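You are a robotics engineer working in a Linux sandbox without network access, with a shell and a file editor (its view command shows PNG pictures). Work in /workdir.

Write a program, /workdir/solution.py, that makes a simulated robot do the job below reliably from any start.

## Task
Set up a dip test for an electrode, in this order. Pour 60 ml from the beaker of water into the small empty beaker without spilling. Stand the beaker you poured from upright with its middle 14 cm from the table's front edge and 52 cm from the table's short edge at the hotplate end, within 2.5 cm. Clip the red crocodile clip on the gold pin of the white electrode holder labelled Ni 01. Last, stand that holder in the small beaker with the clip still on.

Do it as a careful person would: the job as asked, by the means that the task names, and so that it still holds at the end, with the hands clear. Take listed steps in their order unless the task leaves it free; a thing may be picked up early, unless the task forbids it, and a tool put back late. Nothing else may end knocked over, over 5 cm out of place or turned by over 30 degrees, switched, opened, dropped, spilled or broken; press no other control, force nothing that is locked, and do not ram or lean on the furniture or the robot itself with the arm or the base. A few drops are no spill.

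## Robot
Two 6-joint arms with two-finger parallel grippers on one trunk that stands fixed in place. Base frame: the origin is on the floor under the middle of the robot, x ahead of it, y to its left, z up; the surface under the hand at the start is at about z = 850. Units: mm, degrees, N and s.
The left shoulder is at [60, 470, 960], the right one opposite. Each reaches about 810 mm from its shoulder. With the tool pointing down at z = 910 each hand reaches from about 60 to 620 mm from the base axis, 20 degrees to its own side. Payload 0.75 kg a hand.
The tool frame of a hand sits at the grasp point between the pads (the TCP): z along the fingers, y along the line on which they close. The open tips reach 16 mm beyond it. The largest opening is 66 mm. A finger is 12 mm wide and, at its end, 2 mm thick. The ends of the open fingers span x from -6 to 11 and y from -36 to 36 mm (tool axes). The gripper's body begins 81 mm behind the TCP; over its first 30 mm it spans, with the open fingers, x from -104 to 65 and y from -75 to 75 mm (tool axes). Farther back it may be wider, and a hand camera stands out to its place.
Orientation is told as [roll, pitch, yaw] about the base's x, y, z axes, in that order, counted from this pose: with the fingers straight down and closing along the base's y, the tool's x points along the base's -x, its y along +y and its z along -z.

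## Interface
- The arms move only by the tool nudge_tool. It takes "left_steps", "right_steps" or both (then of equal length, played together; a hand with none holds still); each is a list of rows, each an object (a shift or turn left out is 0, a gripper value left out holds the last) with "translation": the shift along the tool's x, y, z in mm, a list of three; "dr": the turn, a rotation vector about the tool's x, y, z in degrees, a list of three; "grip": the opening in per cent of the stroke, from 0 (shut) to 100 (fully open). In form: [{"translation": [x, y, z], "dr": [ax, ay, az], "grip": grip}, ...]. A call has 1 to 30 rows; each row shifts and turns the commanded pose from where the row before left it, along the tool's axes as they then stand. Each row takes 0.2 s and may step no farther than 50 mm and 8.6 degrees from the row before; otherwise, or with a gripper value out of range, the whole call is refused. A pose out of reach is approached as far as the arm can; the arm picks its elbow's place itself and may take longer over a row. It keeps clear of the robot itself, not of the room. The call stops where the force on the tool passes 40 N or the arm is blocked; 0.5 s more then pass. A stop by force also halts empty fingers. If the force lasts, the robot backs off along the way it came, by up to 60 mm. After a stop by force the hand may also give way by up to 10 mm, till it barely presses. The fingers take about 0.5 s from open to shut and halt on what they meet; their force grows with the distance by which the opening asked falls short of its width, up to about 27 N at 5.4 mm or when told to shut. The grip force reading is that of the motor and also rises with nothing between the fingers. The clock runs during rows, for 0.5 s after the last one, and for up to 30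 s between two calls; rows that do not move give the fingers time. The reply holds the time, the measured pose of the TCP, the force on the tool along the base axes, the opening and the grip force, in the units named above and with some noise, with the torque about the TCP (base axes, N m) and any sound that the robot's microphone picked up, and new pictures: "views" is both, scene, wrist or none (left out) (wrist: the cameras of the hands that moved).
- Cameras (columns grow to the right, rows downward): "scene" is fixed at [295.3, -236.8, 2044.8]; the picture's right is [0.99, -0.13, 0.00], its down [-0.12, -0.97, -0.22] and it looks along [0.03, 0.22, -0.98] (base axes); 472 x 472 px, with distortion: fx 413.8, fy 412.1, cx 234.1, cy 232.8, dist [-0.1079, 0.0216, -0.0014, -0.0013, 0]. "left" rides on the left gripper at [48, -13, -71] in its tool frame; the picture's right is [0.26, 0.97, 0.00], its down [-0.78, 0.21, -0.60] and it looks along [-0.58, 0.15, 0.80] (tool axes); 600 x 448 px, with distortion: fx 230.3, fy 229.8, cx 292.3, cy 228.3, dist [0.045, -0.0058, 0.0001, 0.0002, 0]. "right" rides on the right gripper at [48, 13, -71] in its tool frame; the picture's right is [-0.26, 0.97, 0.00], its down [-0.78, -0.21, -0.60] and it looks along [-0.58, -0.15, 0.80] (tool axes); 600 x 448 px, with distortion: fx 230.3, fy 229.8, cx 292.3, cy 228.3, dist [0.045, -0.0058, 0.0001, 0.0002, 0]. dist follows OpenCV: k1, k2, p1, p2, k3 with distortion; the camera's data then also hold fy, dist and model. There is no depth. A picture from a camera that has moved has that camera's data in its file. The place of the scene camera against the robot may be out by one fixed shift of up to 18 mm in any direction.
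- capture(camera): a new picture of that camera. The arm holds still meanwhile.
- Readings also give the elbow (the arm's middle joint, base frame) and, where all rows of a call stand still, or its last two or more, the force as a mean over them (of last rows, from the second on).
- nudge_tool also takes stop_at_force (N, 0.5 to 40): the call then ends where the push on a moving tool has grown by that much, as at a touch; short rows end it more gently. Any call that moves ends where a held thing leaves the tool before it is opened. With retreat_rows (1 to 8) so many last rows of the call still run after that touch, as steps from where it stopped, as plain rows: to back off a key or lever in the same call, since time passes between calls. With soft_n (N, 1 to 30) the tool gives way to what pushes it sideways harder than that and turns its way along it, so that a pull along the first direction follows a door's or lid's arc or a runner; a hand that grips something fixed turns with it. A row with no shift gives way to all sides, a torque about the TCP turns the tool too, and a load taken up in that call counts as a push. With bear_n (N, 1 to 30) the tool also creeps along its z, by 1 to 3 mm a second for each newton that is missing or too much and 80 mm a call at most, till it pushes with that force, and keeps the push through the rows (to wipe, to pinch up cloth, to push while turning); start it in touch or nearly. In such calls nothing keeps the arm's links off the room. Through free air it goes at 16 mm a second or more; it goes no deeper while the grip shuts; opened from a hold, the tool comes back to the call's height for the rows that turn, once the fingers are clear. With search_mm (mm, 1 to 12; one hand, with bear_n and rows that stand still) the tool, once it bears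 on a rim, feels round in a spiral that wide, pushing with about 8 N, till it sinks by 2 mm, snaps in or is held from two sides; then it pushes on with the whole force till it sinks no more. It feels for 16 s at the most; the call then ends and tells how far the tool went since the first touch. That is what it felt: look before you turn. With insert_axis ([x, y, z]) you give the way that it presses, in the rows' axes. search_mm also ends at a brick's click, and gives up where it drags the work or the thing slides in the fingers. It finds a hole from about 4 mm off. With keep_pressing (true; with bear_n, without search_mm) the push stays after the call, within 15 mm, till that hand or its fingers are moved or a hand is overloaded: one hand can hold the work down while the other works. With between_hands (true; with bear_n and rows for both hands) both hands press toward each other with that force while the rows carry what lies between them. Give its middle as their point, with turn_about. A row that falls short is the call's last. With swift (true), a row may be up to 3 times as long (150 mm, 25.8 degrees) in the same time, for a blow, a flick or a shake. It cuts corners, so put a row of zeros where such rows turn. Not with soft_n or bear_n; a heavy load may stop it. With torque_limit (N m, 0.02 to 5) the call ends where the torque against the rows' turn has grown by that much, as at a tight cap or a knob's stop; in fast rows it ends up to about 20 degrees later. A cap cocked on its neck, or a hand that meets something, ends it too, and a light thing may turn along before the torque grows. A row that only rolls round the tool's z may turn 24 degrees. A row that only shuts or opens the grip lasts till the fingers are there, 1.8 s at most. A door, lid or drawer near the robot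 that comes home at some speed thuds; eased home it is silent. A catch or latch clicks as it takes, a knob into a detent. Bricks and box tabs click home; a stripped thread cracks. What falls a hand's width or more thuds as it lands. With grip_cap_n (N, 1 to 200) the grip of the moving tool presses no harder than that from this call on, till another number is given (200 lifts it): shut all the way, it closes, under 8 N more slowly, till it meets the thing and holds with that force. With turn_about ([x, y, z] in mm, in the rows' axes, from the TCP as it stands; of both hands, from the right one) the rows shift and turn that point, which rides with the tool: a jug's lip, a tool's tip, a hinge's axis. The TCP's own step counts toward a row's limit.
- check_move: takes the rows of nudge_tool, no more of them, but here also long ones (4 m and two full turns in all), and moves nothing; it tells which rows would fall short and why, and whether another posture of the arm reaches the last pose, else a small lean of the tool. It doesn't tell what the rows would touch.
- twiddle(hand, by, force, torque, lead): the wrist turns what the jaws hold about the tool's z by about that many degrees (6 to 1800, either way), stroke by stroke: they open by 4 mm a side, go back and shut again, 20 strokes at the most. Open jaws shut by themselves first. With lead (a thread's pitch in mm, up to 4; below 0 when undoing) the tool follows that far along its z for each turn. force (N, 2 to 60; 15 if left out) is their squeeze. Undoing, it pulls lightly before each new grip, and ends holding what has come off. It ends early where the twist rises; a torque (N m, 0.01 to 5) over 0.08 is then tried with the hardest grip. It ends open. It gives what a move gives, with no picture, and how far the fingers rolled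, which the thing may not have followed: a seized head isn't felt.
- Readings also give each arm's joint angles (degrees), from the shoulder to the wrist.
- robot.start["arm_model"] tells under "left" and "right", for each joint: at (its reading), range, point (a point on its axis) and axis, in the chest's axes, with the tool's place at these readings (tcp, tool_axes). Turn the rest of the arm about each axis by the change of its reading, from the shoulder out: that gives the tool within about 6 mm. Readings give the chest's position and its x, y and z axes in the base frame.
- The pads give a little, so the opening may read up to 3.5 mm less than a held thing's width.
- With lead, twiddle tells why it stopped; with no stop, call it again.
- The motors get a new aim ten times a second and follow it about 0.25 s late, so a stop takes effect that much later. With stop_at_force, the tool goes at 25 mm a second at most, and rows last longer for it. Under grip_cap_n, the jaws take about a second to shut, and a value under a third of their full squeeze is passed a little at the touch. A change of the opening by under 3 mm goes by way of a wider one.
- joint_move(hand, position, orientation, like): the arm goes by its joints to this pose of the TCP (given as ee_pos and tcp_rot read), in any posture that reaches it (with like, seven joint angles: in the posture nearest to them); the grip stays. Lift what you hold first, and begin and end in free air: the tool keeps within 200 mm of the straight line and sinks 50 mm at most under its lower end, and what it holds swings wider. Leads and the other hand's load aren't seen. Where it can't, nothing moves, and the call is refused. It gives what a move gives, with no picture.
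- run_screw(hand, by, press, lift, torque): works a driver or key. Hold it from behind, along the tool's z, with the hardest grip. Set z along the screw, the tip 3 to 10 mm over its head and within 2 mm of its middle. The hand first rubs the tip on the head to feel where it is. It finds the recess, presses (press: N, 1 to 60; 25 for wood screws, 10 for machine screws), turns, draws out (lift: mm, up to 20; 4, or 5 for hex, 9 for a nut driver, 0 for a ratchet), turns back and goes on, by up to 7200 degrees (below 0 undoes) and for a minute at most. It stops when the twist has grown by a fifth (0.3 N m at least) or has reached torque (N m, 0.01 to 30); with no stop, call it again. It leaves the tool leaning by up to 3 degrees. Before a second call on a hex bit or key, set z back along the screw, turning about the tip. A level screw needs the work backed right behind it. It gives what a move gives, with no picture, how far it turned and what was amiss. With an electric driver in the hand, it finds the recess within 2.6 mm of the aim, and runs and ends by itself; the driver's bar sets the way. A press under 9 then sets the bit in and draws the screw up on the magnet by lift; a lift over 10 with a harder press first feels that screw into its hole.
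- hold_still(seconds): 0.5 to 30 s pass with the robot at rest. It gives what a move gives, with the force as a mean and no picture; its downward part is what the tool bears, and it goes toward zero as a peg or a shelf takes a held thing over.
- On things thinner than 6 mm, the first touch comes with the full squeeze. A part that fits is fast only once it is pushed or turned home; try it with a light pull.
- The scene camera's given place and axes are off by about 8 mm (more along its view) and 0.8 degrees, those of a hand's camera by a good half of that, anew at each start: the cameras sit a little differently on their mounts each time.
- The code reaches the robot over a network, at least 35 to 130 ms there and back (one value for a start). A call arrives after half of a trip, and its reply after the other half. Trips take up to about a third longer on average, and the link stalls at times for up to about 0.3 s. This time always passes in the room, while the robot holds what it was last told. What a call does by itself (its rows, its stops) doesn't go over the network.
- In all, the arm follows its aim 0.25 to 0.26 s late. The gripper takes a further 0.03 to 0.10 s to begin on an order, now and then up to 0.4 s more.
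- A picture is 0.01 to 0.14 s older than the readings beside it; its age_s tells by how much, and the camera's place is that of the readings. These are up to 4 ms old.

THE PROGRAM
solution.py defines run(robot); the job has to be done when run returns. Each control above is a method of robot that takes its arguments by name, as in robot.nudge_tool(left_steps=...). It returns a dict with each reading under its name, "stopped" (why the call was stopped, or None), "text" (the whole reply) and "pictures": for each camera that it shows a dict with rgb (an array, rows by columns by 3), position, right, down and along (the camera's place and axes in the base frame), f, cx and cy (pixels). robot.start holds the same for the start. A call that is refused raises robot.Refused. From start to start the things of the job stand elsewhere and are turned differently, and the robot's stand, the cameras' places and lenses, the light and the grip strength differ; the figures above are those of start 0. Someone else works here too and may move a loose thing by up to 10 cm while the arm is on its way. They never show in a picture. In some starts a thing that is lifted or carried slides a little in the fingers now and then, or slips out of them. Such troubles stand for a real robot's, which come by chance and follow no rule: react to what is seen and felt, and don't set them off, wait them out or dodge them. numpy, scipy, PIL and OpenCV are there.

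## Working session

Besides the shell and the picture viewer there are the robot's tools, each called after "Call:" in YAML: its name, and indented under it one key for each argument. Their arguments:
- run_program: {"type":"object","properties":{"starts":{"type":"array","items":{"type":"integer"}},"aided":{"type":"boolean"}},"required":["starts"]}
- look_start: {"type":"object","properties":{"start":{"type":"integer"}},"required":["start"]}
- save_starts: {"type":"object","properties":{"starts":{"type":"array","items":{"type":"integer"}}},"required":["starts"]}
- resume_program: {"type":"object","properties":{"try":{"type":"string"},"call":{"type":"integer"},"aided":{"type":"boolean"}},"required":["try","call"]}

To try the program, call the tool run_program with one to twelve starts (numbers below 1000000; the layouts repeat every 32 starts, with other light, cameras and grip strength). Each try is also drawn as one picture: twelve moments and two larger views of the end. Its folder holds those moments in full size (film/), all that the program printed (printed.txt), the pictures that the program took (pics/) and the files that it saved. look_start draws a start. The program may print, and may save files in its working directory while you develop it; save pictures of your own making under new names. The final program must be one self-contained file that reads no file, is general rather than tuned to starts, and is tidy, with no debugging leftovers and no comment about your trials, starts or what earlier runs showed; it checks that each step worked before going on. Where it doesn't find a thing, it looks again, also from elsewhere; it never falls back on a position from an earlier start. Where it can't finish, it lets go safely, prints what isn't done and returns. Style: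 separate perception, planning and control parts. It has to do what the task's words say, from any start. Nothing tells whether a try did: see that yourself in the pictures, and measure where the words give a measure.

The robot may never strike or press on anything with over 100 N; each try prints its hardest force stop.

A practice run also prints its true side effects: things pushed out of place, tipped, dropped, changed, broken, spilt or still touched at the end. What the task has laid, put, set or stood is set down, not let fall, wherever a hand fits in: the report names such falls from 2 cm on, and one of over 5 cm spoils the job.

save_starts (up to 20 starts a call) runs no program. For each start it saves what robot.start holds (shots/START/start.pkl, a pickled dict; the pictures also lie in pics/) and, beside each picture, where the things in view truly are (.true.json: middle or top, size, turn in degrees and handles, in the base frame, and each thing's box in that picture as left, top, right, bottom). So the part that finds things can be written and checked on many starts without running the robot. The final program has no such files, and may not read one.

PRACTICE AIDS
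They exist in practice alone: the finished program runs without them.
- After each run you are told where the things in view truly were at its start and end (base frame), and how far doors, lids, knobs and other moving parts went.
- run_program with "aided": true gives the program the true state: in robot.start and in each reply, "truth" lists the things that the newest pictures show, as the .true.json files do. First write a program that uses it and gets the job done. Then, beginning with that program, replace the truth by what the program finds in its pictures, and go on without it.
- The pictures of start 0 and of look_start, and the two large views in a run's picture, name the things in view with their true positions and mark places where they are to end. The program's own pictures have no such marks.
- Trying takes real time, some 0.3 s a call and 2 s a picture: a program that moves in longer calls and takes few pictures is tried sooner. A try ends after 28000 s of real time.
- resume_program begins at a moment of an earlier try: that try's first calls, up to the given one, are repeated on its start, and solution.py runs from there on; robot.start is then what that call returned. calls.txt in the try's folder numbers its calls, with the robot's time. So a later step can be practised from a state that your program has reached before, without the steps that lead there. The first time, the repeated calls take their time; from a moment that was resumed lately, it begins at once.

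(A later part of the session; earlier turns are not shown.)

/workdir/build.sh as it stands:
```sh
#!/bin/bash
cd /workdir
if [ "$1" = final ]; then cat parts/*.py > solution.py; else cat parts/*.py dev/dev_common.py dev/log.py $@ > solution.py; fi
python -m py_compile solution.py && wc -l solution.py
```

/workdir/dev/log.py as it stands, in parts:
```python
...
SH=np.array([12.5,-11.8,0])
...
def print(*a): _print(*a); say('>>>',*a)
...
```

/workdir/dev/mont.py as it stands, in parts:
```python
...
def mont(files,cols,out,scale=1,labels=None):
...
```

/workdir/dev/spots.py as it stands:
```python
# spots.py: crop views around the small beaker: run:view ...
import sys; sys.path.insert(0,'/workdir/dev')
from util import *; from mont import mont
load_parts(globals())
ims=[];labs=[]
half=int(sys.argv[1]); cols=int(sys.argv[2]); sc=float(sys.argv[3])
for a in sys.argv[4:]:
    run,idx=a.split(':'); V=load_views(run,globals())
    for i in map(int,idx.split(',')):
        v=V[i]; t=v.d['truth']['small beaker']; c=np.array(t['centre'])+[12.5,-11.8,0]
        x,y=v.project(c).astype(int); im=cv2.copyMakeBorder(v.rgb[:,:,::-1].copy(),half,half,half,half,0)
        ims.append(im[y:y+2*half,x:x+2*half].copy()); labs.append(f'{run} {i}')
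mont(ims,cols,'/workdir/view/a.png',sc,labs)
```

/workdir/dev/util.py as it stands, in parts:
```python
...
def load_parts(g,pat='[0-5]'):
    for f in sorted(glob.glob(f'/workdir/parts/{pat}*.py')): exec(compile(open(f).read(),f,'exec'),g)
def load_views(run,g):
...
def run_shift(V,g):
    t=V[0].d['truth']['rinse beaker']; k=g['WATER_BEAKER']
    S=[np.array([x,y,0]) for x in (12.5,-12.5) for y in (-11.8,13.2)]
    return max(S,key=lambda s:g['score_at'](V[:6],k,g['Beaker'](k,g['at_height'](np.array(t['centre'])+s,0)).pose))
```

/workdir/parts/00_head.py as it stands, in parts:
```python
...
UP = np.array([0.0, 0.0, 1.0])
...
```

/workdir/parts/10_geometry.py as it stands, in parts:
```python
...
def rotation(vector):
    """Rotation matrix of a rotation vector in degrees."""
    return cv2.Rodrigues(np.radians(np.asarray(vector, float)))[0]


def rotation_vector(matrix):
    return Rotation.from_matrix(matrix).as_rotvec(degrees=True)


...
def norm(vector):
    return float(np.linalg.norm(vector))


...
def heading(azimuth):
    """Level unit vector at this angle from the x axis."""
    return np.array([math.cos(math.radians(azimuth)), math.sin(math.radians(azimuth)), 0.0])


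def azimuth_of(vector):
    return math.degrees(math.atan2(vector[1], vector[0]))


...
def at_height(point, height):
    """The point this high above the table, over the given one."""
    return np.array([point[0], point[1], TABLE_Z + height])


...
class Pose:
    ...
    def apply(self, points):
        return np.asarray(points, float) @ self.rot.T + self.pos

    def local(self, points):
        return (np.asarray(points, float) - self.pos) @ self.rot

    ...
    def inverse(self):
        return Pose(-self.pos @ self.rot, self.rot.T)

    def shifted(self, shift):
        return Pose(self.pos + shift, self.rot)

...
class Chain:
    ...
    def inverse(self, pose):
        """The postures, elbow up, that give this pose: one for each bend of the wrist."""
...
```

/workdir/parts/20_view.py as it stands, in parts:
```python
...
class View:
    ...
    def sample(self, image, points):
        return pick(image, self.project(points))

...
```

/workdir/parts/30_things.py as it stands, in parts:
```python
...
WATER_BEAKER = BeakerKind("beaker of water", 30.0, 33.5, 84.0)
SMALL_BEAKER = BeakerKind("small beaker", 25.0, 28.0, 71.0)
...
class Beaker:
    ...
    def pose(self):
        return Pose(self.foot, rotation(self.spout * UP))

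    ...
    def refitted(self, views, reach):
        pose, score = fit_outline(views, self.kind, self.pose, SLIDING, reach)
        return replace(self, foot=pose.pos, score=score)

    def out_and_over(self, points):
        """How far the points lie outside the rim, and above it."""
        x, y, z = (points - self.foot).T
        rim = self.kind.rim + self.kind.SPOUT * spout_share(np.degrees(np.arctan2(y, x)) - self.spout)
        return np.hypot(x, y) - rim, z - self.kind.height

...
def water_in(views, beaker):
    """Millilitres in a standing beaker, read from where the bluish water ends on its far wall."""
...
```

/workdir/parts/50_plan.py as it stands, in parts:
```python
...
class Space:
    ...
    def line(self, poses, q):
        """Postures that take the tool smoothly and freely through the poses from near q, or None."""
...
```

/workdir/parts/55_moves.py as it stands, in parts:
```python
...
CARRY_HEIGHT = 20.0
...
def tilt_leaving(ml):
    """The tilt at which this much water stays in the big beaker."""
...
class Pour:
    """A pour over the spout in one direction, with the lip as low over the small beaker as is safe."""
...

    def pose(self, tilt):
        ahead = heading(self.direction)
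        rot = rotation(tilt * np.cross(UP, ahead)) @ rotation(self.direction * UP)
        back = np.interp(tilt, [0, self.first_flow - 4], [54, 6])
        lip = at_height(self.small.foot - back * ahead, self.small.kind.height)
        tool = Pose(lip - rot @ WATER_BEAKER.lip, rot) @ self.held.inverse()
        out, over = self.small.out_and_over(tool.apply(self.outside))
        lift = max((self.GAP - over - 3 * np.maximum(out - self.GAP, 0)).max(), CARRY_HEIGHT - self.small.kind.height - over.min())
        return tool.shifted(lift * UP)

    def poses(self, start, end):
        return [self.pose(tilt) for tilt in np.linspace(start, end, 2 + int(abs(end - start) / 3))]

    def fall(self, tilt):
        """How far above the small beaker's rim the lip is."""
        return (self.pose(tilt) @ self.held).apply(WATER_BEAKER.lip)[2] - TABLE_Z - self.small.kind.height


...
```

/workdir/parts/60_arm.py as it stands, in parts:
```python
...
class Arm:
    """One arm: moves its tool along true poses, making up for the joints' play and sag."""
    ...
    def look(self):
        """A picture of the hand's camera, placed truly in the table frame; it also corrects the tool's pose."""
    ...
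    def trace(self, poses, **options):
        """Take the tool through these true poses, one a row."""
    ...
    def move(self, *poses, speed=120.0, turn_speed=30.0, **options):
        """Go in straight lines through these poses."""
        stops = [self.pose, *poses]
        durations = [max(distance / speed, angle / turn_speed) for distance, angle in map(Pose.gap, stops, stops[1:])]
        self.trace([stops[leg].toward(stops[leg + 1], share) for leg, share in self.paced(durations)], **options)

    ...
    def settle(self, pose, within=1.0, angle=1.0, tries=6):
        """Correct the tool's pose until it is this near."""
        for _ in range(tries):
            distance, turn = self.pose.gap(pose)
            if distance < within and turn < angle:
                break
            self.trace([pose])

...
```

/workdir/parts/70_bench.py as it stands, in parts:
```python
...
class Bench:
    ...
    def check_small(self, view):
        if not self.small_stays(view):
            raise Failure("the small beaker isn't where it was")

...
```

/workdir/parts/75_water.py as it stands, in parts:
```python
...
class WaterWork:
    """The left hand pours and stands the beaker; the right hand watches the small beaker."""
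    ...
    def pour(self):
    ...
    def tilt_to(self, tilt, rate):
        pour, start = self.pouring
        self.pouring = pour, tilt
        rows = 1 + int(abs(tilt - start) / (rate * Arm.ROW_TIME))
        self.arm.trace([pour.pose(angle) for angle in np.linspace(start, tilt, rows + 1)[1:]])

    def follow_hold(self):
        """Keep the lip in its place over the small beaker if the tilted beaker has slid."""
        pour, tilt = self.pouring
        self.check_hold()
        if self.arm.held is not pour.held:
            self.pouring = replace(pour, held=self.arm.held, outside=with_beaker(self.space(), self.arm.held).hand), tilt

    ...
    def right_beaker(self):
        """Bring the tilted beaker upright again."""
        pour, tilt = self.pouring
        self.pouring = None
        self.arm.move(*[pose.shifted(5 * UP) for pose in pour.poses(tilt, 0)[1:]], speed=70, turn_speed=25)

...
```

View /workdir/view/a.png

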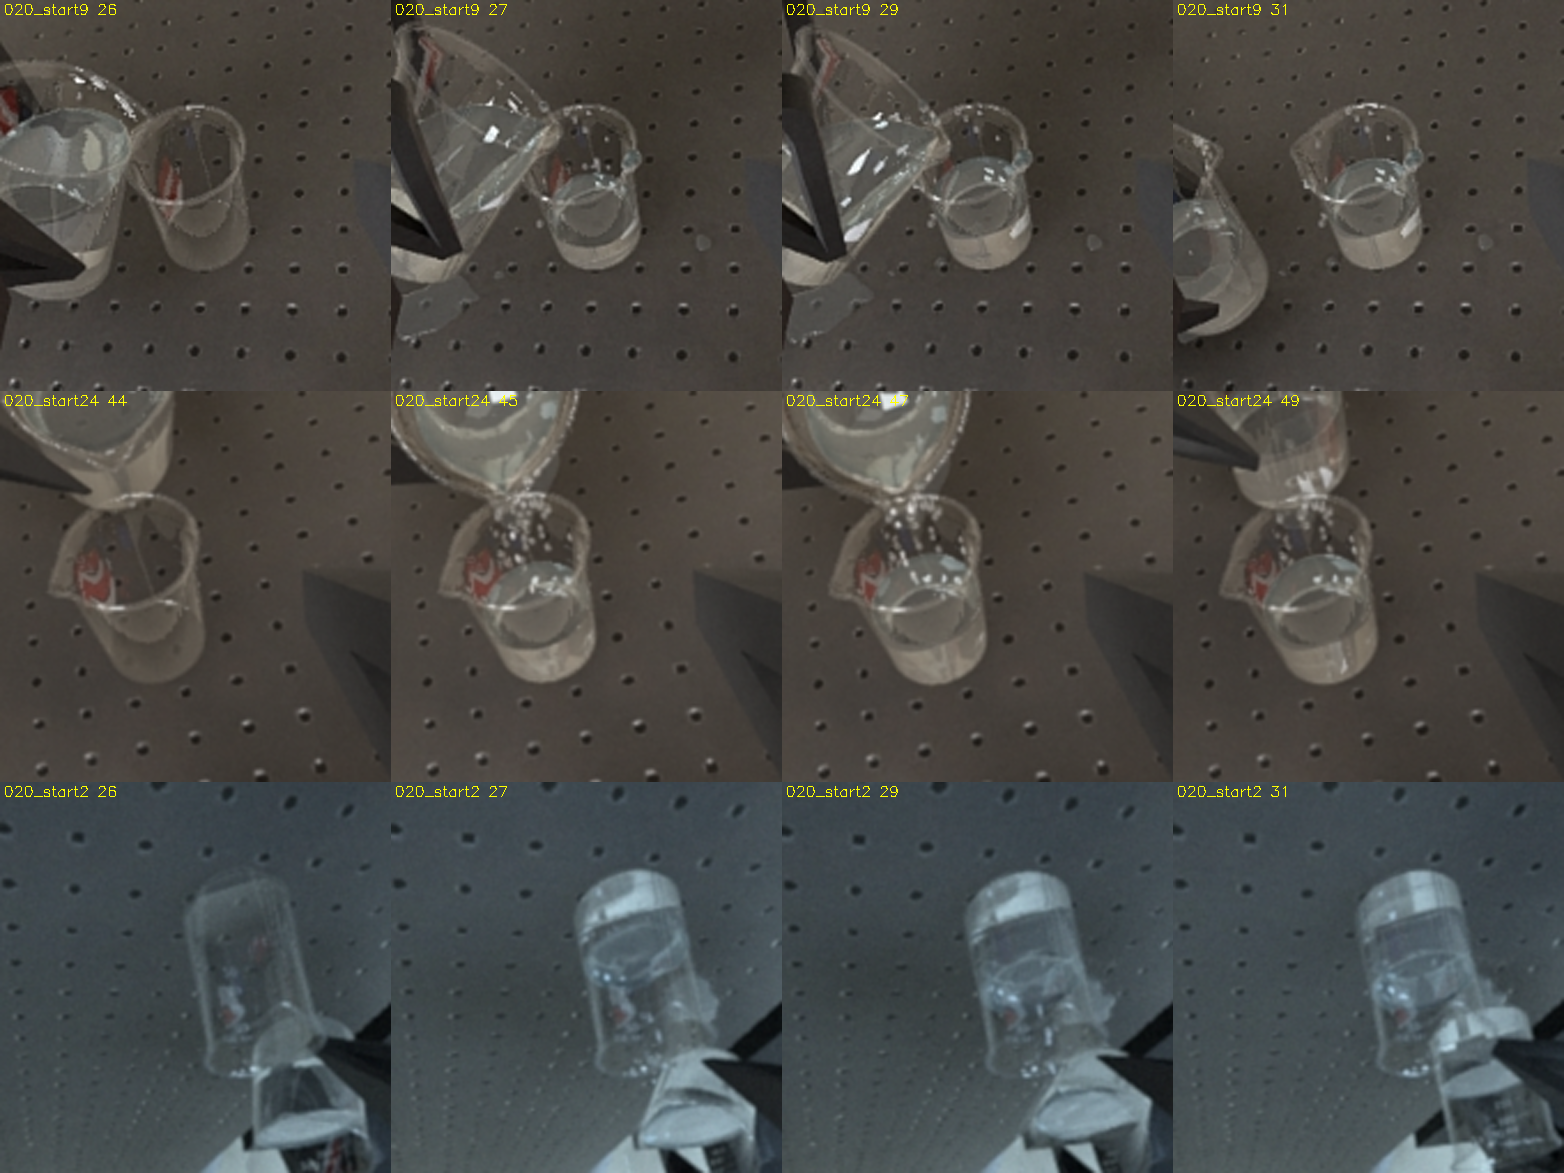

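```bash
cd /workdir && cat > dev/e12.py <<'E'
REPLAY=('020_start9',66)
PROFILE=[(51,2.0,3.0),(56.5,2.0,3.0)]
class Done(BaseException): pass
def tip(self,pour,staying):
    self.pouring = pour, 0.0
    self.tilt_to(pour.first_flow - 7, 10.0)
    self.follow_hold()
    self.arm.settle(self.pouring[0].pose(self.pouring[1]), 1.5, 0.7)
    self.bench.check_small(self.watcher.look())
    print('first flow',pour.first_flow,[(t,round(pour.fall(t),1)) for t in (27,34,40,50,57)])
    for tilt,rate,wait in PROFILE:
        self.tilt_to(tilt,rate)
        if wait:
            self.arm.wait(wait); print('ml',water_in([self.watcher.look()],pour.small))
    self.right_beaker()
    self.arm.move(self.arm.pose.shifted(60*heading(90)),speed=70)
    print('ml',water_in([self.watcher.look()],pour.small))
    raise Done
WaterWork.tip=tip
_run2=run
def run(robot):
    try: _run2(robot)
    except Done: pass
E
./build.sh dev/e12.py
```

```text
2281 solution.py
```

Call:
resume_program:
  try: "020_start9"
  call: 66
  aided: true

```text
start 9: the program ran to its end; ended at 175 s after 10 calls; force stops 0; side effects: rinse beaker is still touched; picture: runs/021_start9/film.png
truly, at the start (base frame, mm): rinse beaker middle [462.0, 191.0, 892.0], turned 17.0 degrees; small beaker middle [437.0, 84.0, 886.0], turned 169.0 degrees; optical table front edge top [375.0, 80.0, 850.0], turned -90.0 degrees; red crocodile clip middle [521.0, -171.0, 855.0], turned 0.0 degrees; electrode holder middle [441.0, -90.0, 856.0], turned -90.0 degrees
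truly, at the end (base frame, mm): rinse beaker middle [357.0, 96.0, 919.0], turned 28.0 degrees; small beaker middle [437.0, 84.0, 886.0], turned 169.0 degrees; optical table front edge top [375.0, 80.0, 850.0], turned -90.0 degrees; red crocodile clip middle [521.0, -171.0, 855.0], turned 0.0 degrees; electrode holder middle [441.0, -90.0, 856.0], turned -90.0 degrees; paper strip middle [698.0, -18.0, 850.0], its own corners [[668.0, 254.0, 850.0], [669.0, -290.0, 850.0], [727.0, -290.0, 850.0], [726.0, 254.0, 850.0]], 100% lying open; red lead middle [595.0, -362.0, 852.0]; paper strip middle [821.0, -30.0, 850.0], its own corners [[795.0, 242.0, 850.0], [794.0, -302.0, 850.0], [848.0, -302.0, 850.0], [849.0, 242.0, 850.0]], 100% lying open; webcam middle [739.0, -348.0, 909.0], turned -90.0 degrees; electrode holder middle [889.0, -36.0, 870.0], turned 90.0 degrees; electrode holder middle [889.0, -18.0, 870.0], turned 90.0 degrees
truly, parts that move: heat knob turns from 0 (shut) to 280 (open) degrees: 0 at the start, 0 to 0 on the way, 0 at the end; stirring speed knob turns from 0 (shut) to 280 (open) degrees: 0 at the start, 0 to 0 on the way, 0 at the end; potentiostat power button slides from 0 (shut) to 2 (open) mm: -0 at the start, -0 to -0 on the way, -0 at the end; potentiostat run button slides from 0 (shut) to 2 (open) mm: -0 at the start, -0 to -0 on the way, -0 at the end
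------ live from here
first flow 34.205892464665496 [(27, np.float64(29.9)), (34, np.float64(29.3)), (40, np.float64(22.7)), (50, np.float64(16.8)), (57, np.float64(12.0))]
ml 36.99954306183084
ml 60.100062449137745
ml 59.256353525196424
calls 76 views 30
```

```bash
cd /workdir; python dev/spots.py 110 4 1.8 021_start9:26,27,28,29 020_start9:26,27,29,31
```

```text
(no output)
```

View /workdir/view/a.png

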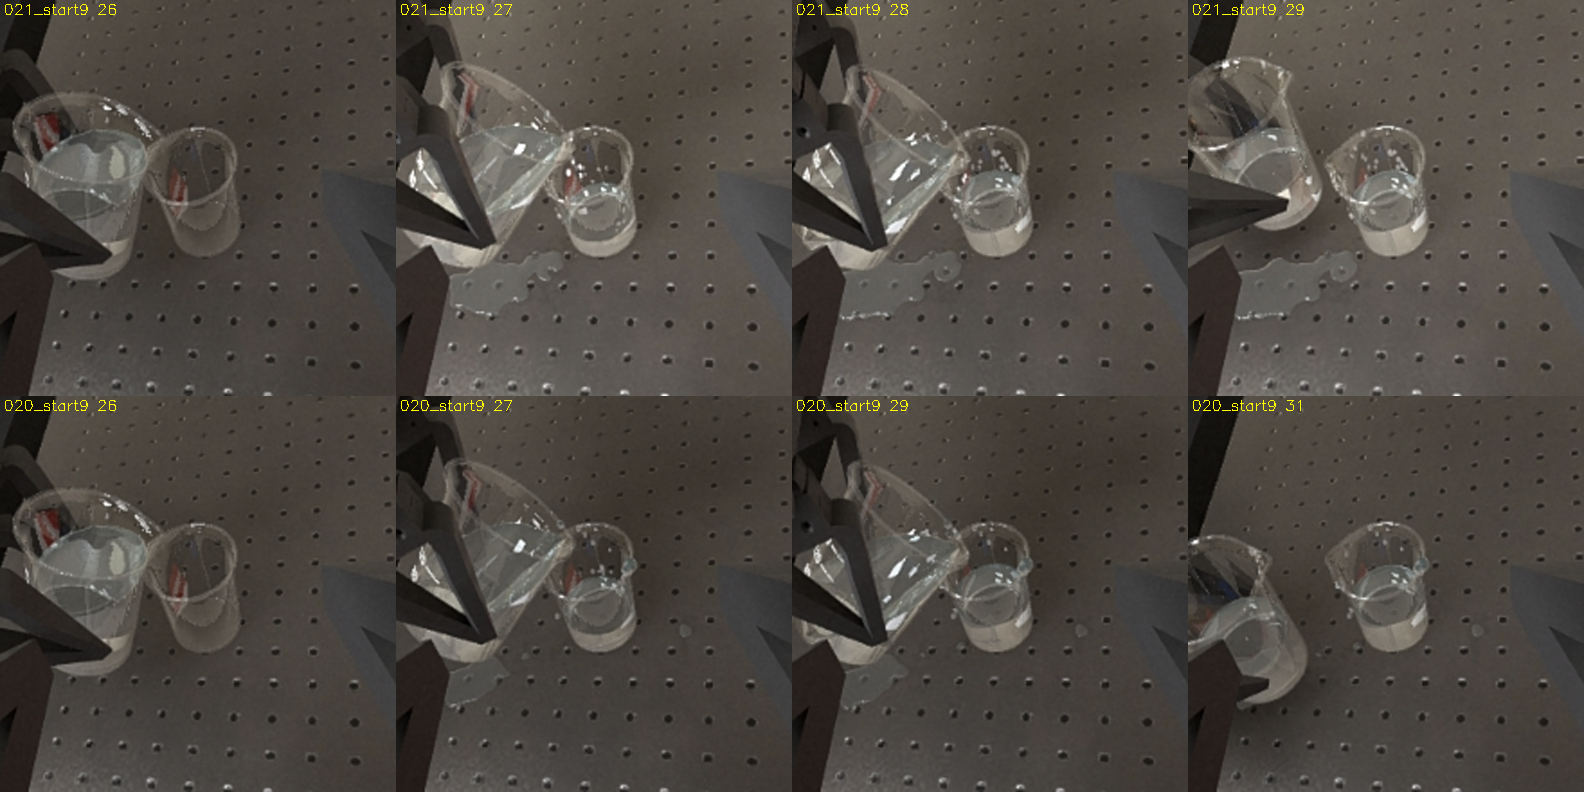

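```bash
cd /workdir && python - <<'E'
s=open('dev/e12.py').read()
s=s.replace("PROFILE=[(51,2.0,3.0),(56.5,2.0,3.0)]","PROFILE=[(51,14.0,3.0),(56.0,10.0,3.0)]\nBACK=10")
s=s.replace("    for tilt,rate,wait in PROFILE:","""    def pose(self, tilt):
        ahead = heading(self.direction)
        rot = rotation(tilt * np.cross(UP, ahead)) @ rotation(self.direction * UP)
        back = np.interp(tilt, [0, self.first_flow - 4], [54, BACK])
        lip = at_height(self.small.foot - back * ahead, self.small.kind.height)
        tool = Pose(lip - rot @ WATER_BEAKER.lip, rot) @ self.held.inverse()
        out, over = self.small.out_and_over(tool.apply(self.outside))
        lift = max((self.GAP - over - 3 * np.maximum(out - self.GAP, 0)).max(), CARRY_HEIGHT - self.small.kind.height - over.min())
        return tool.shifted(lift * UP)
    Pour.pose=pose
    print('first flow',pour.first_flow,[(t,round(pour.fall(t),1)) for t in (27,34,40,50,57)])
    self.arm.settle(self.pouring[0].pose(self.pouring[1]), 1.5, 0.7); self.arm.wait(2.0)
    for tilt,rate,wait in PROFILE:""")
open('dev/e12.py','w').write(s)
E
./build.sh dev/e12.py
```

```text
2294 solution.py
```

Call:
resume_program:
  try: "020_start9"
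  call: 66
  aided: true

```text
start 9: the program ran to its end; ended at 166 s after 12 calls; force stops 0; side effects: rinse beaker is still touched; picture: runs/022_start9/film.png
truly, at the start (base frame, mm): rinse beaker middle [462.0, 191.0, 892.0], turned 17.0 degrees; small beaker middle [437.0, 84.0, 886.0], turned 169.0 degrees; optical table front edge top [375.0, 80.0, 850.0], turned -90.0 degrees; red crocodile clip middle [521.0, -171.0, 855.0], turned 0.0 degrees; electrode holder middle [441.0, -90.0, 856.0], turned -90.0 degrees
truly, at the end (base frame, mm): rinse beaker middle [357.0, 97.0, 920.0], turned 28.0 degrees; small beaker middle [437.0, 84.0, 886.0], turned 169.0 degrees; optical table front edge top [375.0, 80.0, 850.0], turned -90.0 degrees; red crocodile clip middle [521.0, -171.0, 855.0], turned 0.0 degrees; electrode holder middle [441.0, -90.0, 856.0], turned -90.0 degrees; paper strip middle [698.0, -18.0, 850.0], its own corners [[668.0, 254.0, 850.0], [669.0, -290.0, 850.0], [727.0, -290.0, 850.0], [726.0, 254.0, 850.0]], 100% lying open; red lead middle [595.0, -362.0, 852.0]; paper strip middle [821.0, -30.0, 850.0], its own corners [[795.0, 242.0, 850.0], [794.0, -302.0, 850.0], [848.0, -302.0, 850.0], [849.0, 242.0, 850.0]], 100% lying open; webcam middle [739.0, -348.0, 909.0], turned -90.0 degrees; electrode holder middle [889.0, -36.0, 870.0], turned 90.0 degrees; electrode holder middle [889.0, -18.0, 870.0], turned 90.0 degrees
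------ live from here
first flow 34.205892464665496 [(27, np.float64(29.9)), (34, np.float64(29.3)), (40, np.float64(22.7)), (50, np.float64(16.8)), (57, np.float64(12.0))]
first flow 34.205892464665496 [(27, np.float64(22.4)), (34, np.float64(23.6)), (40, np.float64(18.7)), (50, np.float64(12.3)), (57, np.float64(9.7))]
ml 37.757515295217395
ml 62.2416747991098
ml 58.523033288101296
calls 78 views 30
```

```bash
cd /workdir; python dev/spots.py 110 4 1.8 022_start9:26,27,28,29 020_start9:26,27,29,31
```

```text
(no output)
```

View /workdir/view/a.png

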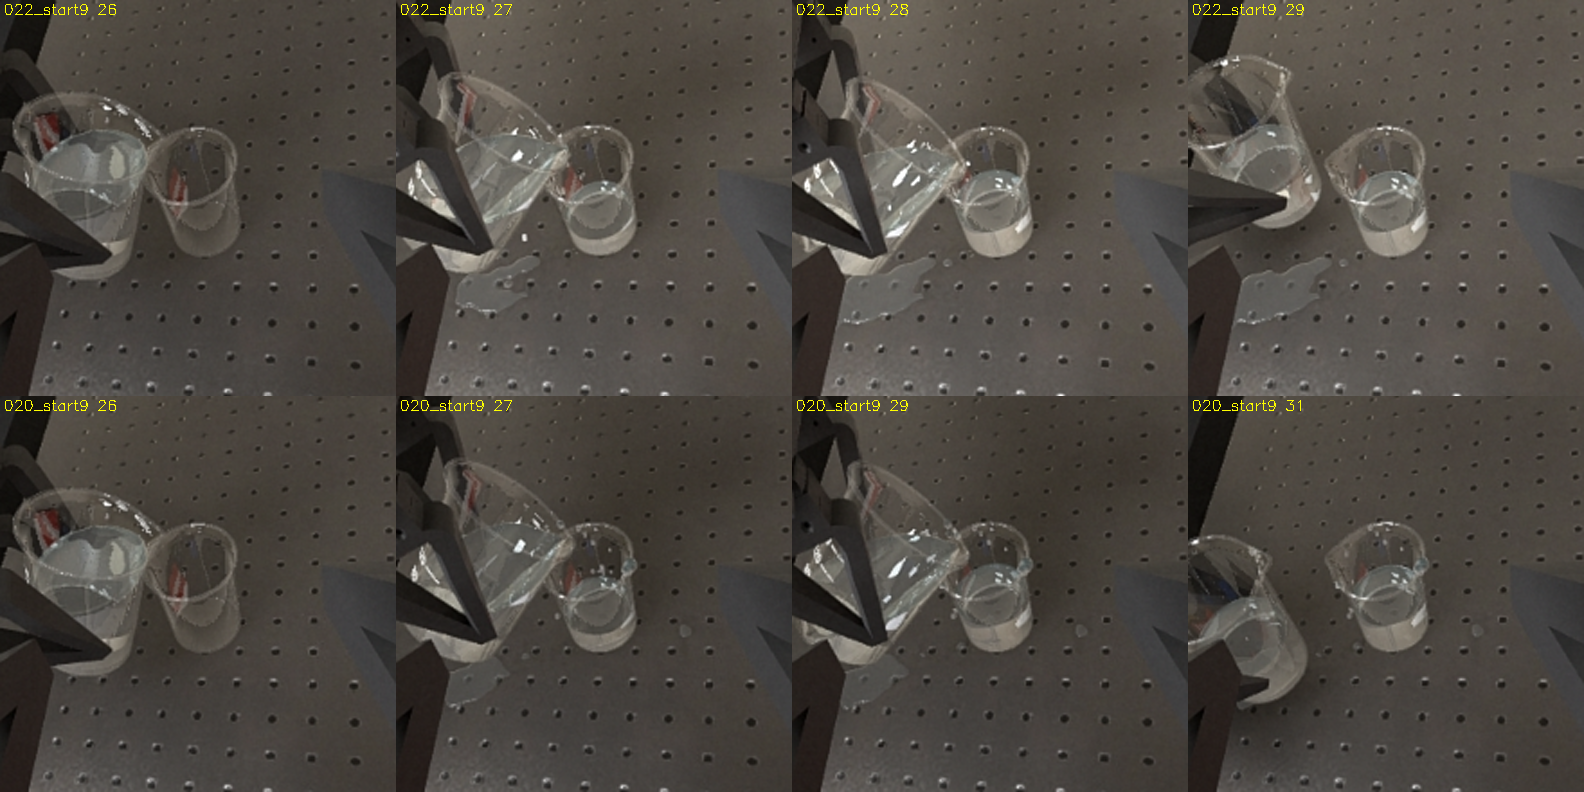

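```bash
cd /workdir && python - <<'E'
s=open('dev/e12.py').read()
s=s.replace("PROFILE=[(51,14.0,3.0),(56.0,10.0,3.0)]","PROFILE=[(55,14.0,0),(44,25.0,1.5),(60.0,14.0,0),(49,25.0,1.5)]")
s=s.replace("""    for tilt,rate,wait in PROFILE:
        self.tilt_to(tilt,rate)
        if wait:
""","""    pour,start=self.pouring; angles=[]
    for tilt,rate,wait in PROFILE:
        rows = 1 + int(abs(tilt - start) / (rate * Arm.ROW_TIME)); angles+=list(np.linspace(start, tilt, rows + 1)[1:]); start=tilt
        if wait:
            self.arm.trace([pour.pose(a) for a in angles]); print(np.round(angles,1)); angles=[]; self.pouring=pour,tilt
""")
open('dev/e12.py','w').write(s)
E
./build.sh dev/e12.py
```

```text
2296 solution.py
```

Call:
resume_program:
  try: "020_start9"
  call: 66
  aided: true

```text
start 9: the program ran to its end; ended at 168 s after 12 calls; force stops 0; side effects: rinse beaker is still touched; picture: runs/023_start9/film.png
truly, at the start (base frame, mm): rinse beaker middle [462.0, 191.0, 892.0], turned 17.0 degrees; small beaker middle [437.0, 84.0, 886.0], turned 169.0 degrees; optical table front edge top [375.0, 80.0, 850.0], turned -90.0 degrees; red crocodile clip middle [521.0, -171.0, 855.0], turned 0.0 degrees; electrode holder middle [441.0, -90.0, 856.0], turned -90.0 degrees
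truly, at the end (base frame, mm): rinse beaker middle [358.0, 96.0, 919.0], turned 28.0 degrees; small beaker middle [437.0, 84.0, 886.0], turned 169.0 degrees; optical table front edge top [375.0, 80.0, 850.0], turned -90.0 degrees; red crocodile clip middle [521.0, -171.0, 855.0], turned 0.0 degrees; electrode holder middle [441.0, -90.0, 856.0], turned -90.0 degrees; paper strip middle [698.0, -18.0, 850.0], its own corners [[668.0, 254.0, 850.0], [669.0, -290.0, 850.0], [727.0, -290.0, 850.0], [726.0, 254.0, 850.0]], 100% lying open; red lead middle [595.0, -362.0, 852.0]; paper strip middle [821.0, -30.0, 850.0], its own corners [[795.0, 242.0, 850.0], [794.0, -302.0, 850.0], [848.0, -302.0, 850.0], [849.0, 242.0, 850.0]], 100% lying open; webcam middle [739.0, -348.0, 909.0], turned -90.0 degrees; electrode holder middle [889.0, -36.0, 870.0], turned 90.0 degrees; electrode holder middle [889.0, -18.0, 870.0], turned 90.0 degrees
------ live from here
first flow 34.205892464665496 [(27, np.float64(29.9)), (34, np.float64(29.3)), (40, np.float64(22.7)), (50, np.float64(16.8)), (57, np.float64(12.0))]
first flow 34.205892464665496 [(27, np.float64(22.4)), (34, np.float64(23.6)), (40, np.float64(18.7)), (50, np.float64(12.3)), (57, np.float64(9.7))]
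[30.  32.8 35.5 38.3 41.1 43.9 46.7 49.4 52.2 55.  51.3 47.7 44. ]
ml 29.951112519963797
[46.7 49.3 52.  54.7 57.3 60.  56.3 52.7 49. ]
ml 53.59847539654644
ml 49.701815168958476
calls 78 views 30
```

```bash
cd /workdir; python dev/spots.py 110 4 1.8 023_start9:26,27,28,29 022_start9:26,27,28,29
```

```text
(no output)
```

View /workdir/view/a.png

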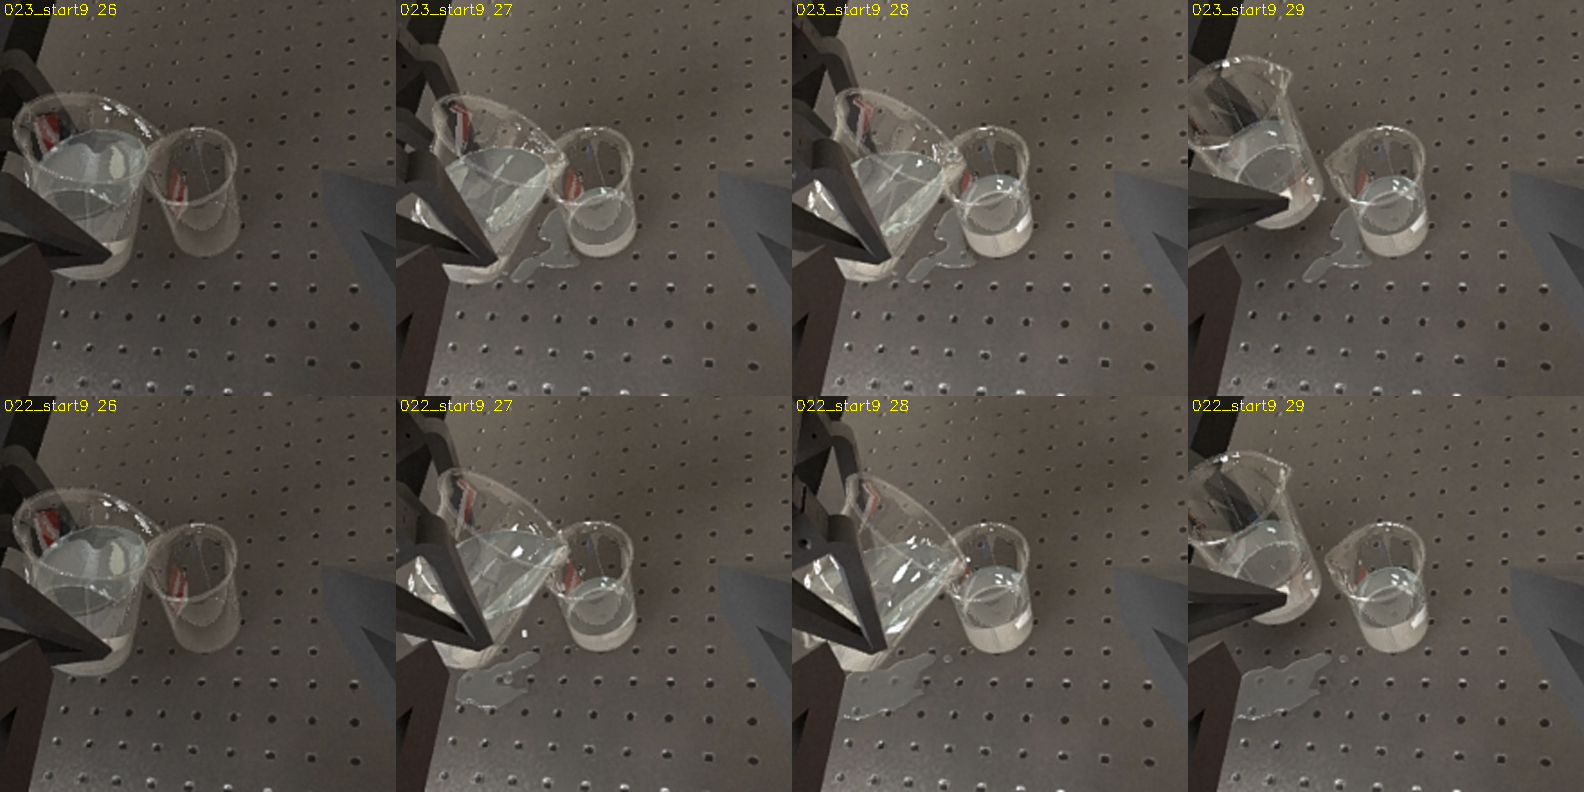

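```bash
cd /workdir && cat > dev/t18.py <<'E'
import sys; sys.path.insert(0,'/workdir/dev')
from util import *; from mont import mont
load_parts(globals())
sets={'020_start9':[27,29,31,43,44],'021_start9':[28,29],'022_start9':[28,29],'020_start0':[27,29,31],'020_start2':[27,29,31],'020_start24':[45,47,49,61,62]}
ims=[];labs=[];D=[]
for run,idx in sets.items():
    V=load_views(run,globals()); SH=run_shift(V,globals())
    for i in idx:
        v=V[i]; b=Beaker(SMALL_BEAKER,at_height(np.array(v.d['truth']['small beaker']['centre'])+SH,0)+[.3,-.2,0])
        az=azimuth_of(v.pose.pos-b.foot); ang=az+np.arange(-90,270,1.5); hs=np.arange(66,0,-.33)
        P=b.foot+23.6*np.array([heading(a) for a in ang])[None]+hs[:,None,None]*UP
        im=np.clip(v.sample(v.rgb[:,:,::-1].copy(),P)*1.5,0,255).astype(np.uint8).copy()
        ml=water_in([v],b); r=int((66-(ml/1.81+4.7))/.33)
        for x in (0,115,232): cv2.line(im,(x,r),(x+8,r),(0,255,0),1)
        ims.append(im); labs.append('%s %d %.1f'%(run[:3]+run[9:],i,ml))
mont(ims,5,'/workdir/view/a.png',1.35,labs)
E
python dev/t18.py
```

```text
(no output)
```

View /workdir/view/a.png

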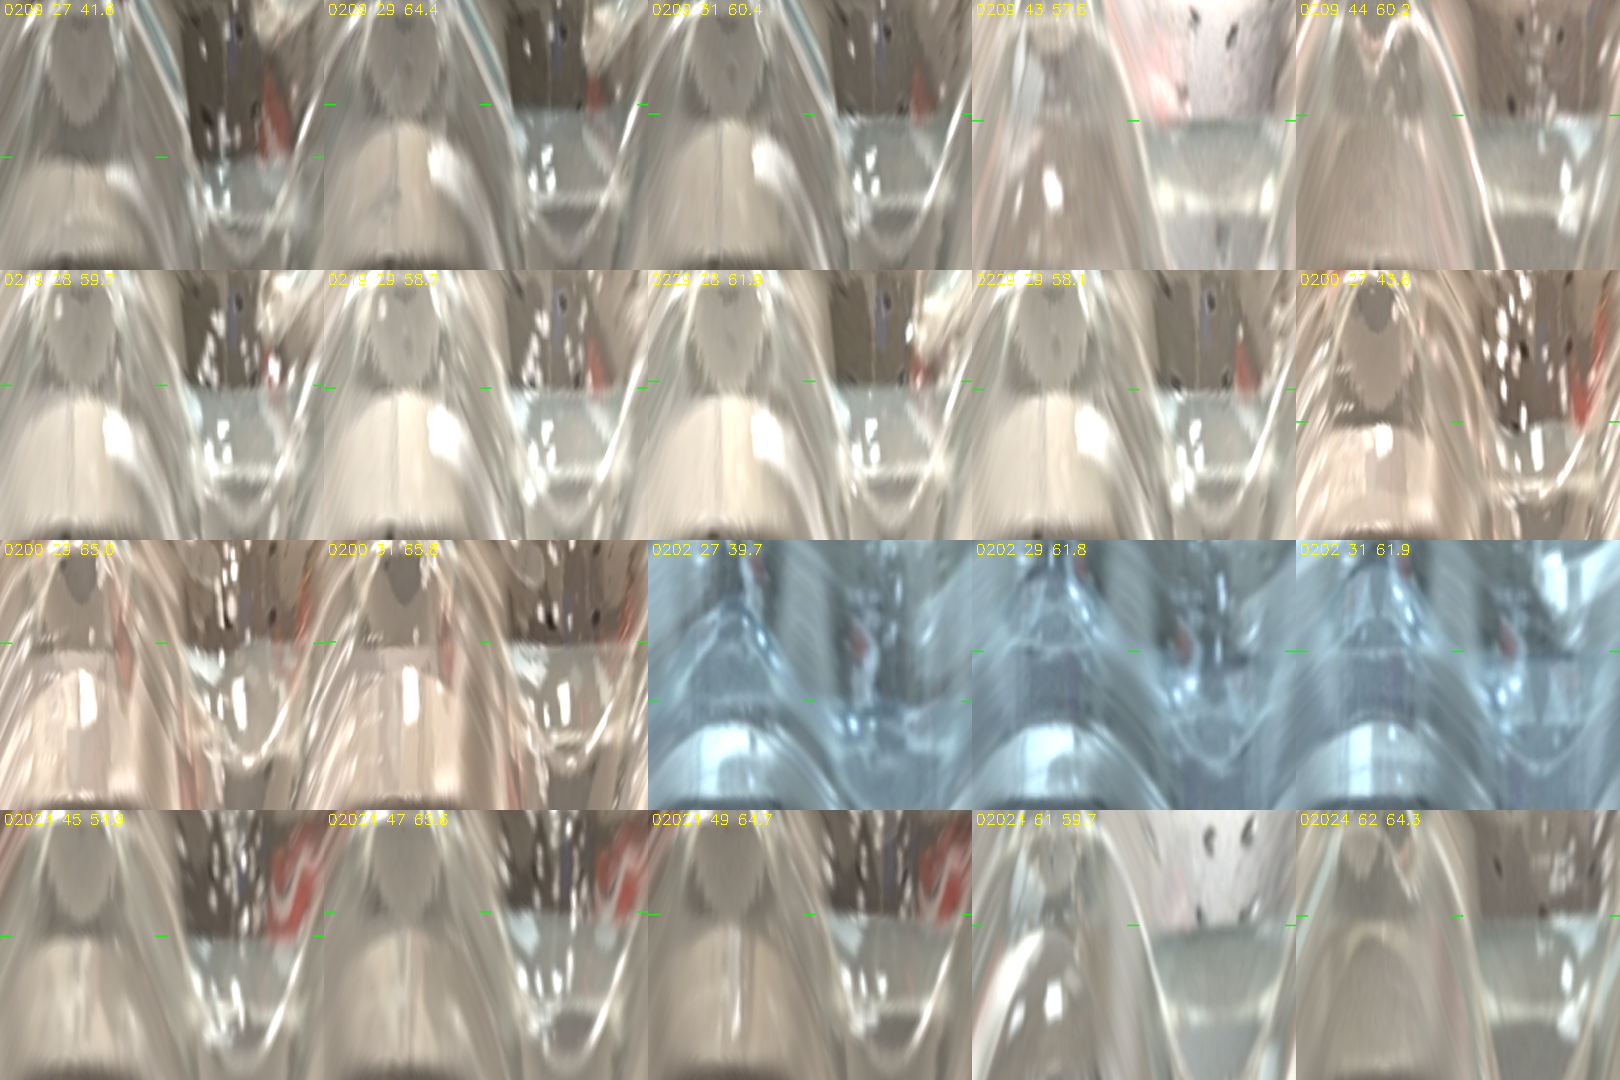

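```bash
cd /workdir && cat > dev/e12.py <<'E'
REPLAY=('020_start9',66)
class Done(BaseException): pass
def tip(self,pour,staying):
    self.pouring = pour, 0.0
    self.tilt_to(pour.first_flow - 7, 10.0)
    self.follow_hold()
    self.arm.settle(self.pouring[0].pose(self.pouring[1]), 1.5, 0.7)
    self.bench.check_small(self.watcher.look())
    def pose(self, tilt, BACK=9):
        ahead = heading(self.direction)
        rot = rotation(tilt * np.cross(UP, ahead)) @ rotation(self.direction * UP)
        back = np.interp(tilt, [0, self.first_flow - 4], [54, BACK])
        lip = at_height(self.small.foot - back * ahead, self.small.kind.height)
        tool = Pose(lip - rot @ WATER_BEAKER.lip, rot) @ self.held.inverse()
        out, over = self.small.out_and_over(tool.apply(self.outside))
        lift = max((self.GAP - over - 3 * np.maximum(out - self.GAP, 0)).max(), CARRY_HEIGHT - self.small.kind.height - over.min())
        return tool.shifted(lift * UP)
    Pour.pose=pose
    self.arm.settle(self.pouring[0].pose(self.pouring[1]), 1.5, 0.7); self.arm.wait(2.0)
    pour,start=self.pouring
    self.arm.trace([pour.pose(a) for a in np.linspace(start,54,11)[1:]]+[pour.pose(54,b) for b in (7,4,1,-2,-2)])
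    self.arm.wait(2.5); print('ml',[round(water_in([self.watcher.look()],pour.small),1) for _ in range(3)])
    self.arm.trace([pour.pose(a,-2) for a in (55.3,56.5)])
    self.arm.wait(2.5); print('ml',[round(water_in([self.watcher.look()],pour.small),1) for _ in range(3)])
    self.arm.trace([pour.pose(a,b) for a,b in ((54,-2),(50,0),(46,4))]); self.pouring=pour,46
    self.right_beaker()
    self.arm.move(self.arm.pose.shifted(60*heading(90)),speed=70)
    print('ml',water_in([self.watcher.look()],pour.small))
    raise Done
WaterWork.tip=tip
_run2=run
def run(robot):
    try: _run2(robot)
    except Done: pass
E
./build.sh dev/e12.py
```

```text
2292 solution.py
```

Call:
resume_program:
  try: "020_start9"
  call: 66
  aided: true

```text
start 9: the program ran to its end; ended at 172 s after 18 calls; force stops 0; side effects: rinse beaker is still touched; picture: runs/024_start9/film.png
truly, at the start (base frame, mm): rinse beaker middle [462.0, 191.0, 892.0], turned 17.0 degrees; small beaker middle [437.0, 84.0, 886.0], turned 169.0 degrees; optical table front edge top [375.0, 80.0, 850.0], turned -90.0 degrees; red crocodile clip middle [521.0, -171.0, 855.0], turned 0.0 degrees; electrode holder middle [441.0, -90.0, 856.0], turned -90.0 degrees
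truly, at the end (base frame, mm): rinse beaker middle [359.0, 96.0, 920.0], turned 29.0 degrees; small beaker middle [437.0, 84.0, 886.0], turned 169.0 degrees; optical table front edge top [375.0, 80.0, 850.0], turned -90.0 degrees; red crocodile clip middle [521.0, -171.0, 855.0], turned 0.0 degrees; electrode holder middle [441.0, -90.0, 856.0], turned -90.0 degrees; paper strip middle [698.0, -18.0, 850.0], its own corners [[668.0, 254.0, 850.0], [669.0, -290.0, 850.0], [727.0, -290.0, 850.0], [726.0, 254.0, 850.0]], 100% lying open; red lead middle [595.0, -362.0, 852.0]; paper strip middle [821.0, -30.0, 850.0], its own corners [[795.0, 242.0, 850.0], [794.0, -302.0, 850.0], [848.0, -302.0, 850.0], [849.0, 242.0, 850.0]], 100% lying open; webcam middle [739.0, -348.0, 909.0], turned -90.0 degrees; electrode holder middle [889.0, -36.0, 870.0], turned 90.0 degrees; electrode holder middle [889.0, -18.0, 870.0], turned 90.0 degrees
------ live from here
ml [50.9, 51.6, 50.6]
ml [62.1, 62.2, 62.4]
ml 60.83110161415493
calls 84 views 34
```

```bash
cd /workdir; python dev/spots.py 110 4 1.8 024_start9:26,27,30,33
```

```text
(no output)
```

View /workdir/view/a.png

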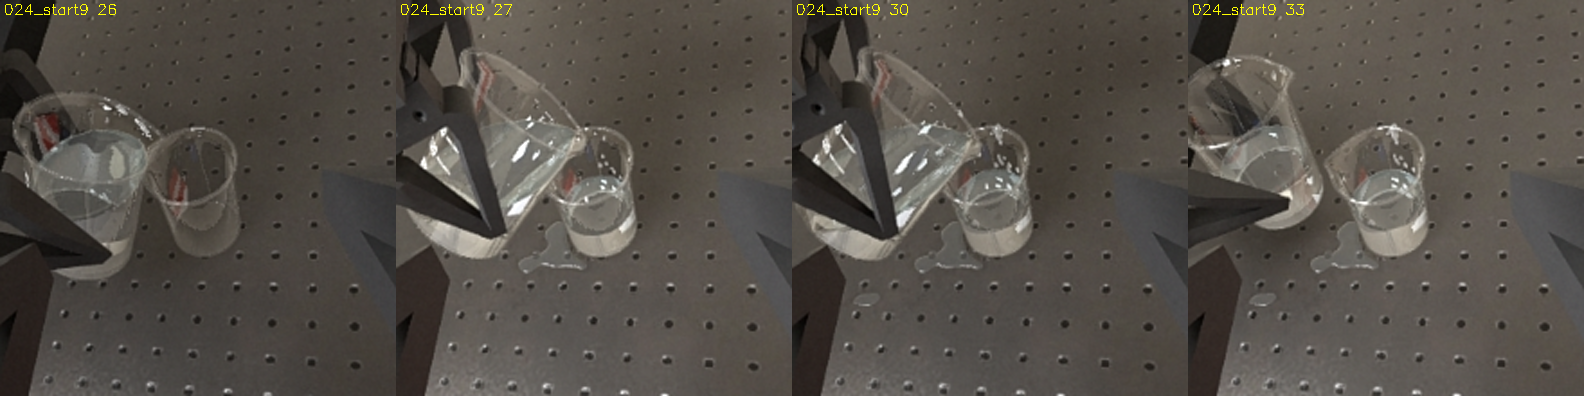

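```bash
cd /workdir && cat > dev/t19.py <<'E'
import sys; sys.path.insert(0,'/workdir/dev')
from util import *; from mont import mont
load_parts(globals())
rng=np.random.default_rng(0)
for run in ['020_start0','020_start2','020_start9','020_start24']:
    V=load_views(run,globals()); SH=run_shift(V,globals())
    for i,v in enumerate(V):
        if v.tag.startswith('r:') and 'carry_to_beaker' in v.tag and v.d['held'] is not None:
            t=v.d['truth']['electrode holder']; held=Pose(*v.d['held'])
            print(run,i,'held',held.pos,rotation_vector(held.rot),'mid est',held.apply([32.5,0,0]),'true',v.tool.local(np.array(t['centre'])+SH),t['tilt'],t['yaw'],v.d['opening'],v.d['holes'])
    null=[]
    for i,v in enumerate(V):
        if v.tag.startswith('l:') and ('watched_small' in v.tag) or v.tag=='r:attempt/pour/tip':
            c=at_height(np.array(v.d['truth']['small beaker']['centre'])+SH,0)
            for k in range(6):
                b=Beaker(SMALL_BEAKER,c+rng.uniform(12,100)*heading(rng.uniform(0,360))); s=b.refitted([v],5.0); null.append((s.score,norm(s.foot-b.foot)))
    null=np.array(null); print('null',np.percentile(null[:,0],[50,90,100]),'near',np.sort(null[null[:,1]<3,0])[-4:],len(null))
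E
python dev/t19.py; python - <<'E'
import sys; sys.path.insert(0,'/workdir/dev')
from util import *
load_parts(globals())
for h in (81,82,82.5):
    OUTFLOW_HEIGHT=h; print(h,[round(tilt_leaving(149.3-m),1) for m in (0,41,51,60,62)])
E
```

```text
020_start0 61 held [ 3.53 -1.54 10.8 ] [-171.56    0.06  -54.11] mid est [30.14 -1.58 29.45] true [31.49  0.5  29.07] 90 -89.0 13.4 125
020_start0 64 held [-0.96 -0.75 20.18] [164.22  -4.48  58.33] mid est [24.24 -1.24 40.7 ] true [31.13  0.7  30.32] 10 -175.0 13.4 45
020_start0 92 held [ 3.76 -1.18 11.81] [-171.54   -0.3   -53.9 ] mid est [30.42 -1.11 30.4 ] true [30.94 -0.49 30.54] 89 78.0 13.2 78
020_start0 95 held [-0.17 -1.5  19.65] [-171.3    -2.08  -46.65] mid est [27.83 -1.13 36.13] true [30.4   0.52 29.88] 20 -174.0 13.2 22
020_start0 116 held [ 3.76 -1.16 11.31] [-171.38    0.1   -54.05] mid est [30.38 -1.24 29.95] true [31.83 -0.11 29.35] 90 76.0 13.7 93
020_start0 119 held [-1.61 -1.89 21.8 ] [-170.47   -3.24  -40.92] mid est [27.34 -1.34 36.57] true [28.78  2.01 29.74] 22 -139.0 13.7 14
null [0.03 0.08 0.13] near [0.04 0.04 0.05 0.12] 108
020_start2 66 held [ 3.3  -0.39 12.38] [-171.55    0.03  -54.09] mid est [29.93 -0.42 31.02] true [30.82  0.25 30.26] 90 -89.0 12.8 137
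020_start2 69 held [-0.96 -0.55 20.95] [-171.91   -1.71  -44.33] mid est [27.48 -0.29 36.67] true [29.46  0.97 31.9 ] 21 -159.0 12.8 25
null [0.04 0.09 0.12] near [0.04 0.04 0.04 0.07] 36
020_start9 65 held [ 4.53 -0.51 11.53] [171.71   0.25  53.92] mid est [31.19 -0.42 30.11] true [32.39 -0.6  29.67] 89 -88.0 13.3 98
020_start9 88 held [ 3.8   0.69 10.87] [-171.41    0.78  -54.53] mid est [30.32  0.4  29.65] true [31.58  0.02 29.14] 91 59.0 12.9 57
020_start9 113 held [ 2.8   1.09 11.03] [171.31  -0.17  54.57] mid est [29.32  1.06 29.82] true [28.53 -1.23 33.04] 86 66.0 12.7 24
020_start9 134 held [ 3.51 -0.27 10.96] [-171.52    0.34  -54.44] mid est [30.06 -0.39 29.71] true [31.64 -0.31 31.23] 89 81.0 13.1 58
020_start9 148 held [ 3.83 -0.1  11.06] [-171.26    0.61  -54.5 ] mid est [30.36 -0.36 29.84] true [31.28 -1.17 30.48] 89 79.0 13.1 59
null [0.04 0.08 0.15] near [0.06 0.07 0.08 0.08] 222
020_start24 83 held [ 4.19 -0.13 12.04] [171.71   0.17  53.96] mid est [30.85 -0.07 30.62] true [32.05  0.15 29.48] 90 -89.0 13.1 130
020_start24 113 held [ 3.76 -0.15 12.66] [171.64   0.06  54.14] mid est [30.38 -0.12 31.31] true [33.63  0.09 29.23] 93 -77.0 13.3 37
020_start24 130 held [ 4.5   0.52 11.97] [-171.38    0.84  -54.55] mid est [31.02  0.21 30.75] true [32.93 -0.01 30.79] 91 -95.0 13.0 79
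020_start24 147 held [ 3.92  0.45 11.71] [171.43  -0.24  54.26] mid est [30.5   0.4  30.41] true [31.55 -0.02 29.98] 91 -95.0 13.0 79
null [0.04 0.09 0.13] near [0.07 0.08 0.09 0.11] 156
81 [34.2, 50.6, 53.4, 55.8, 56.3]
82 [35.6, 51.4, 54.1, 56.4, 57.0]
82.5 [36.2, 51.7, 54.4, 56.8, 57.3]
```

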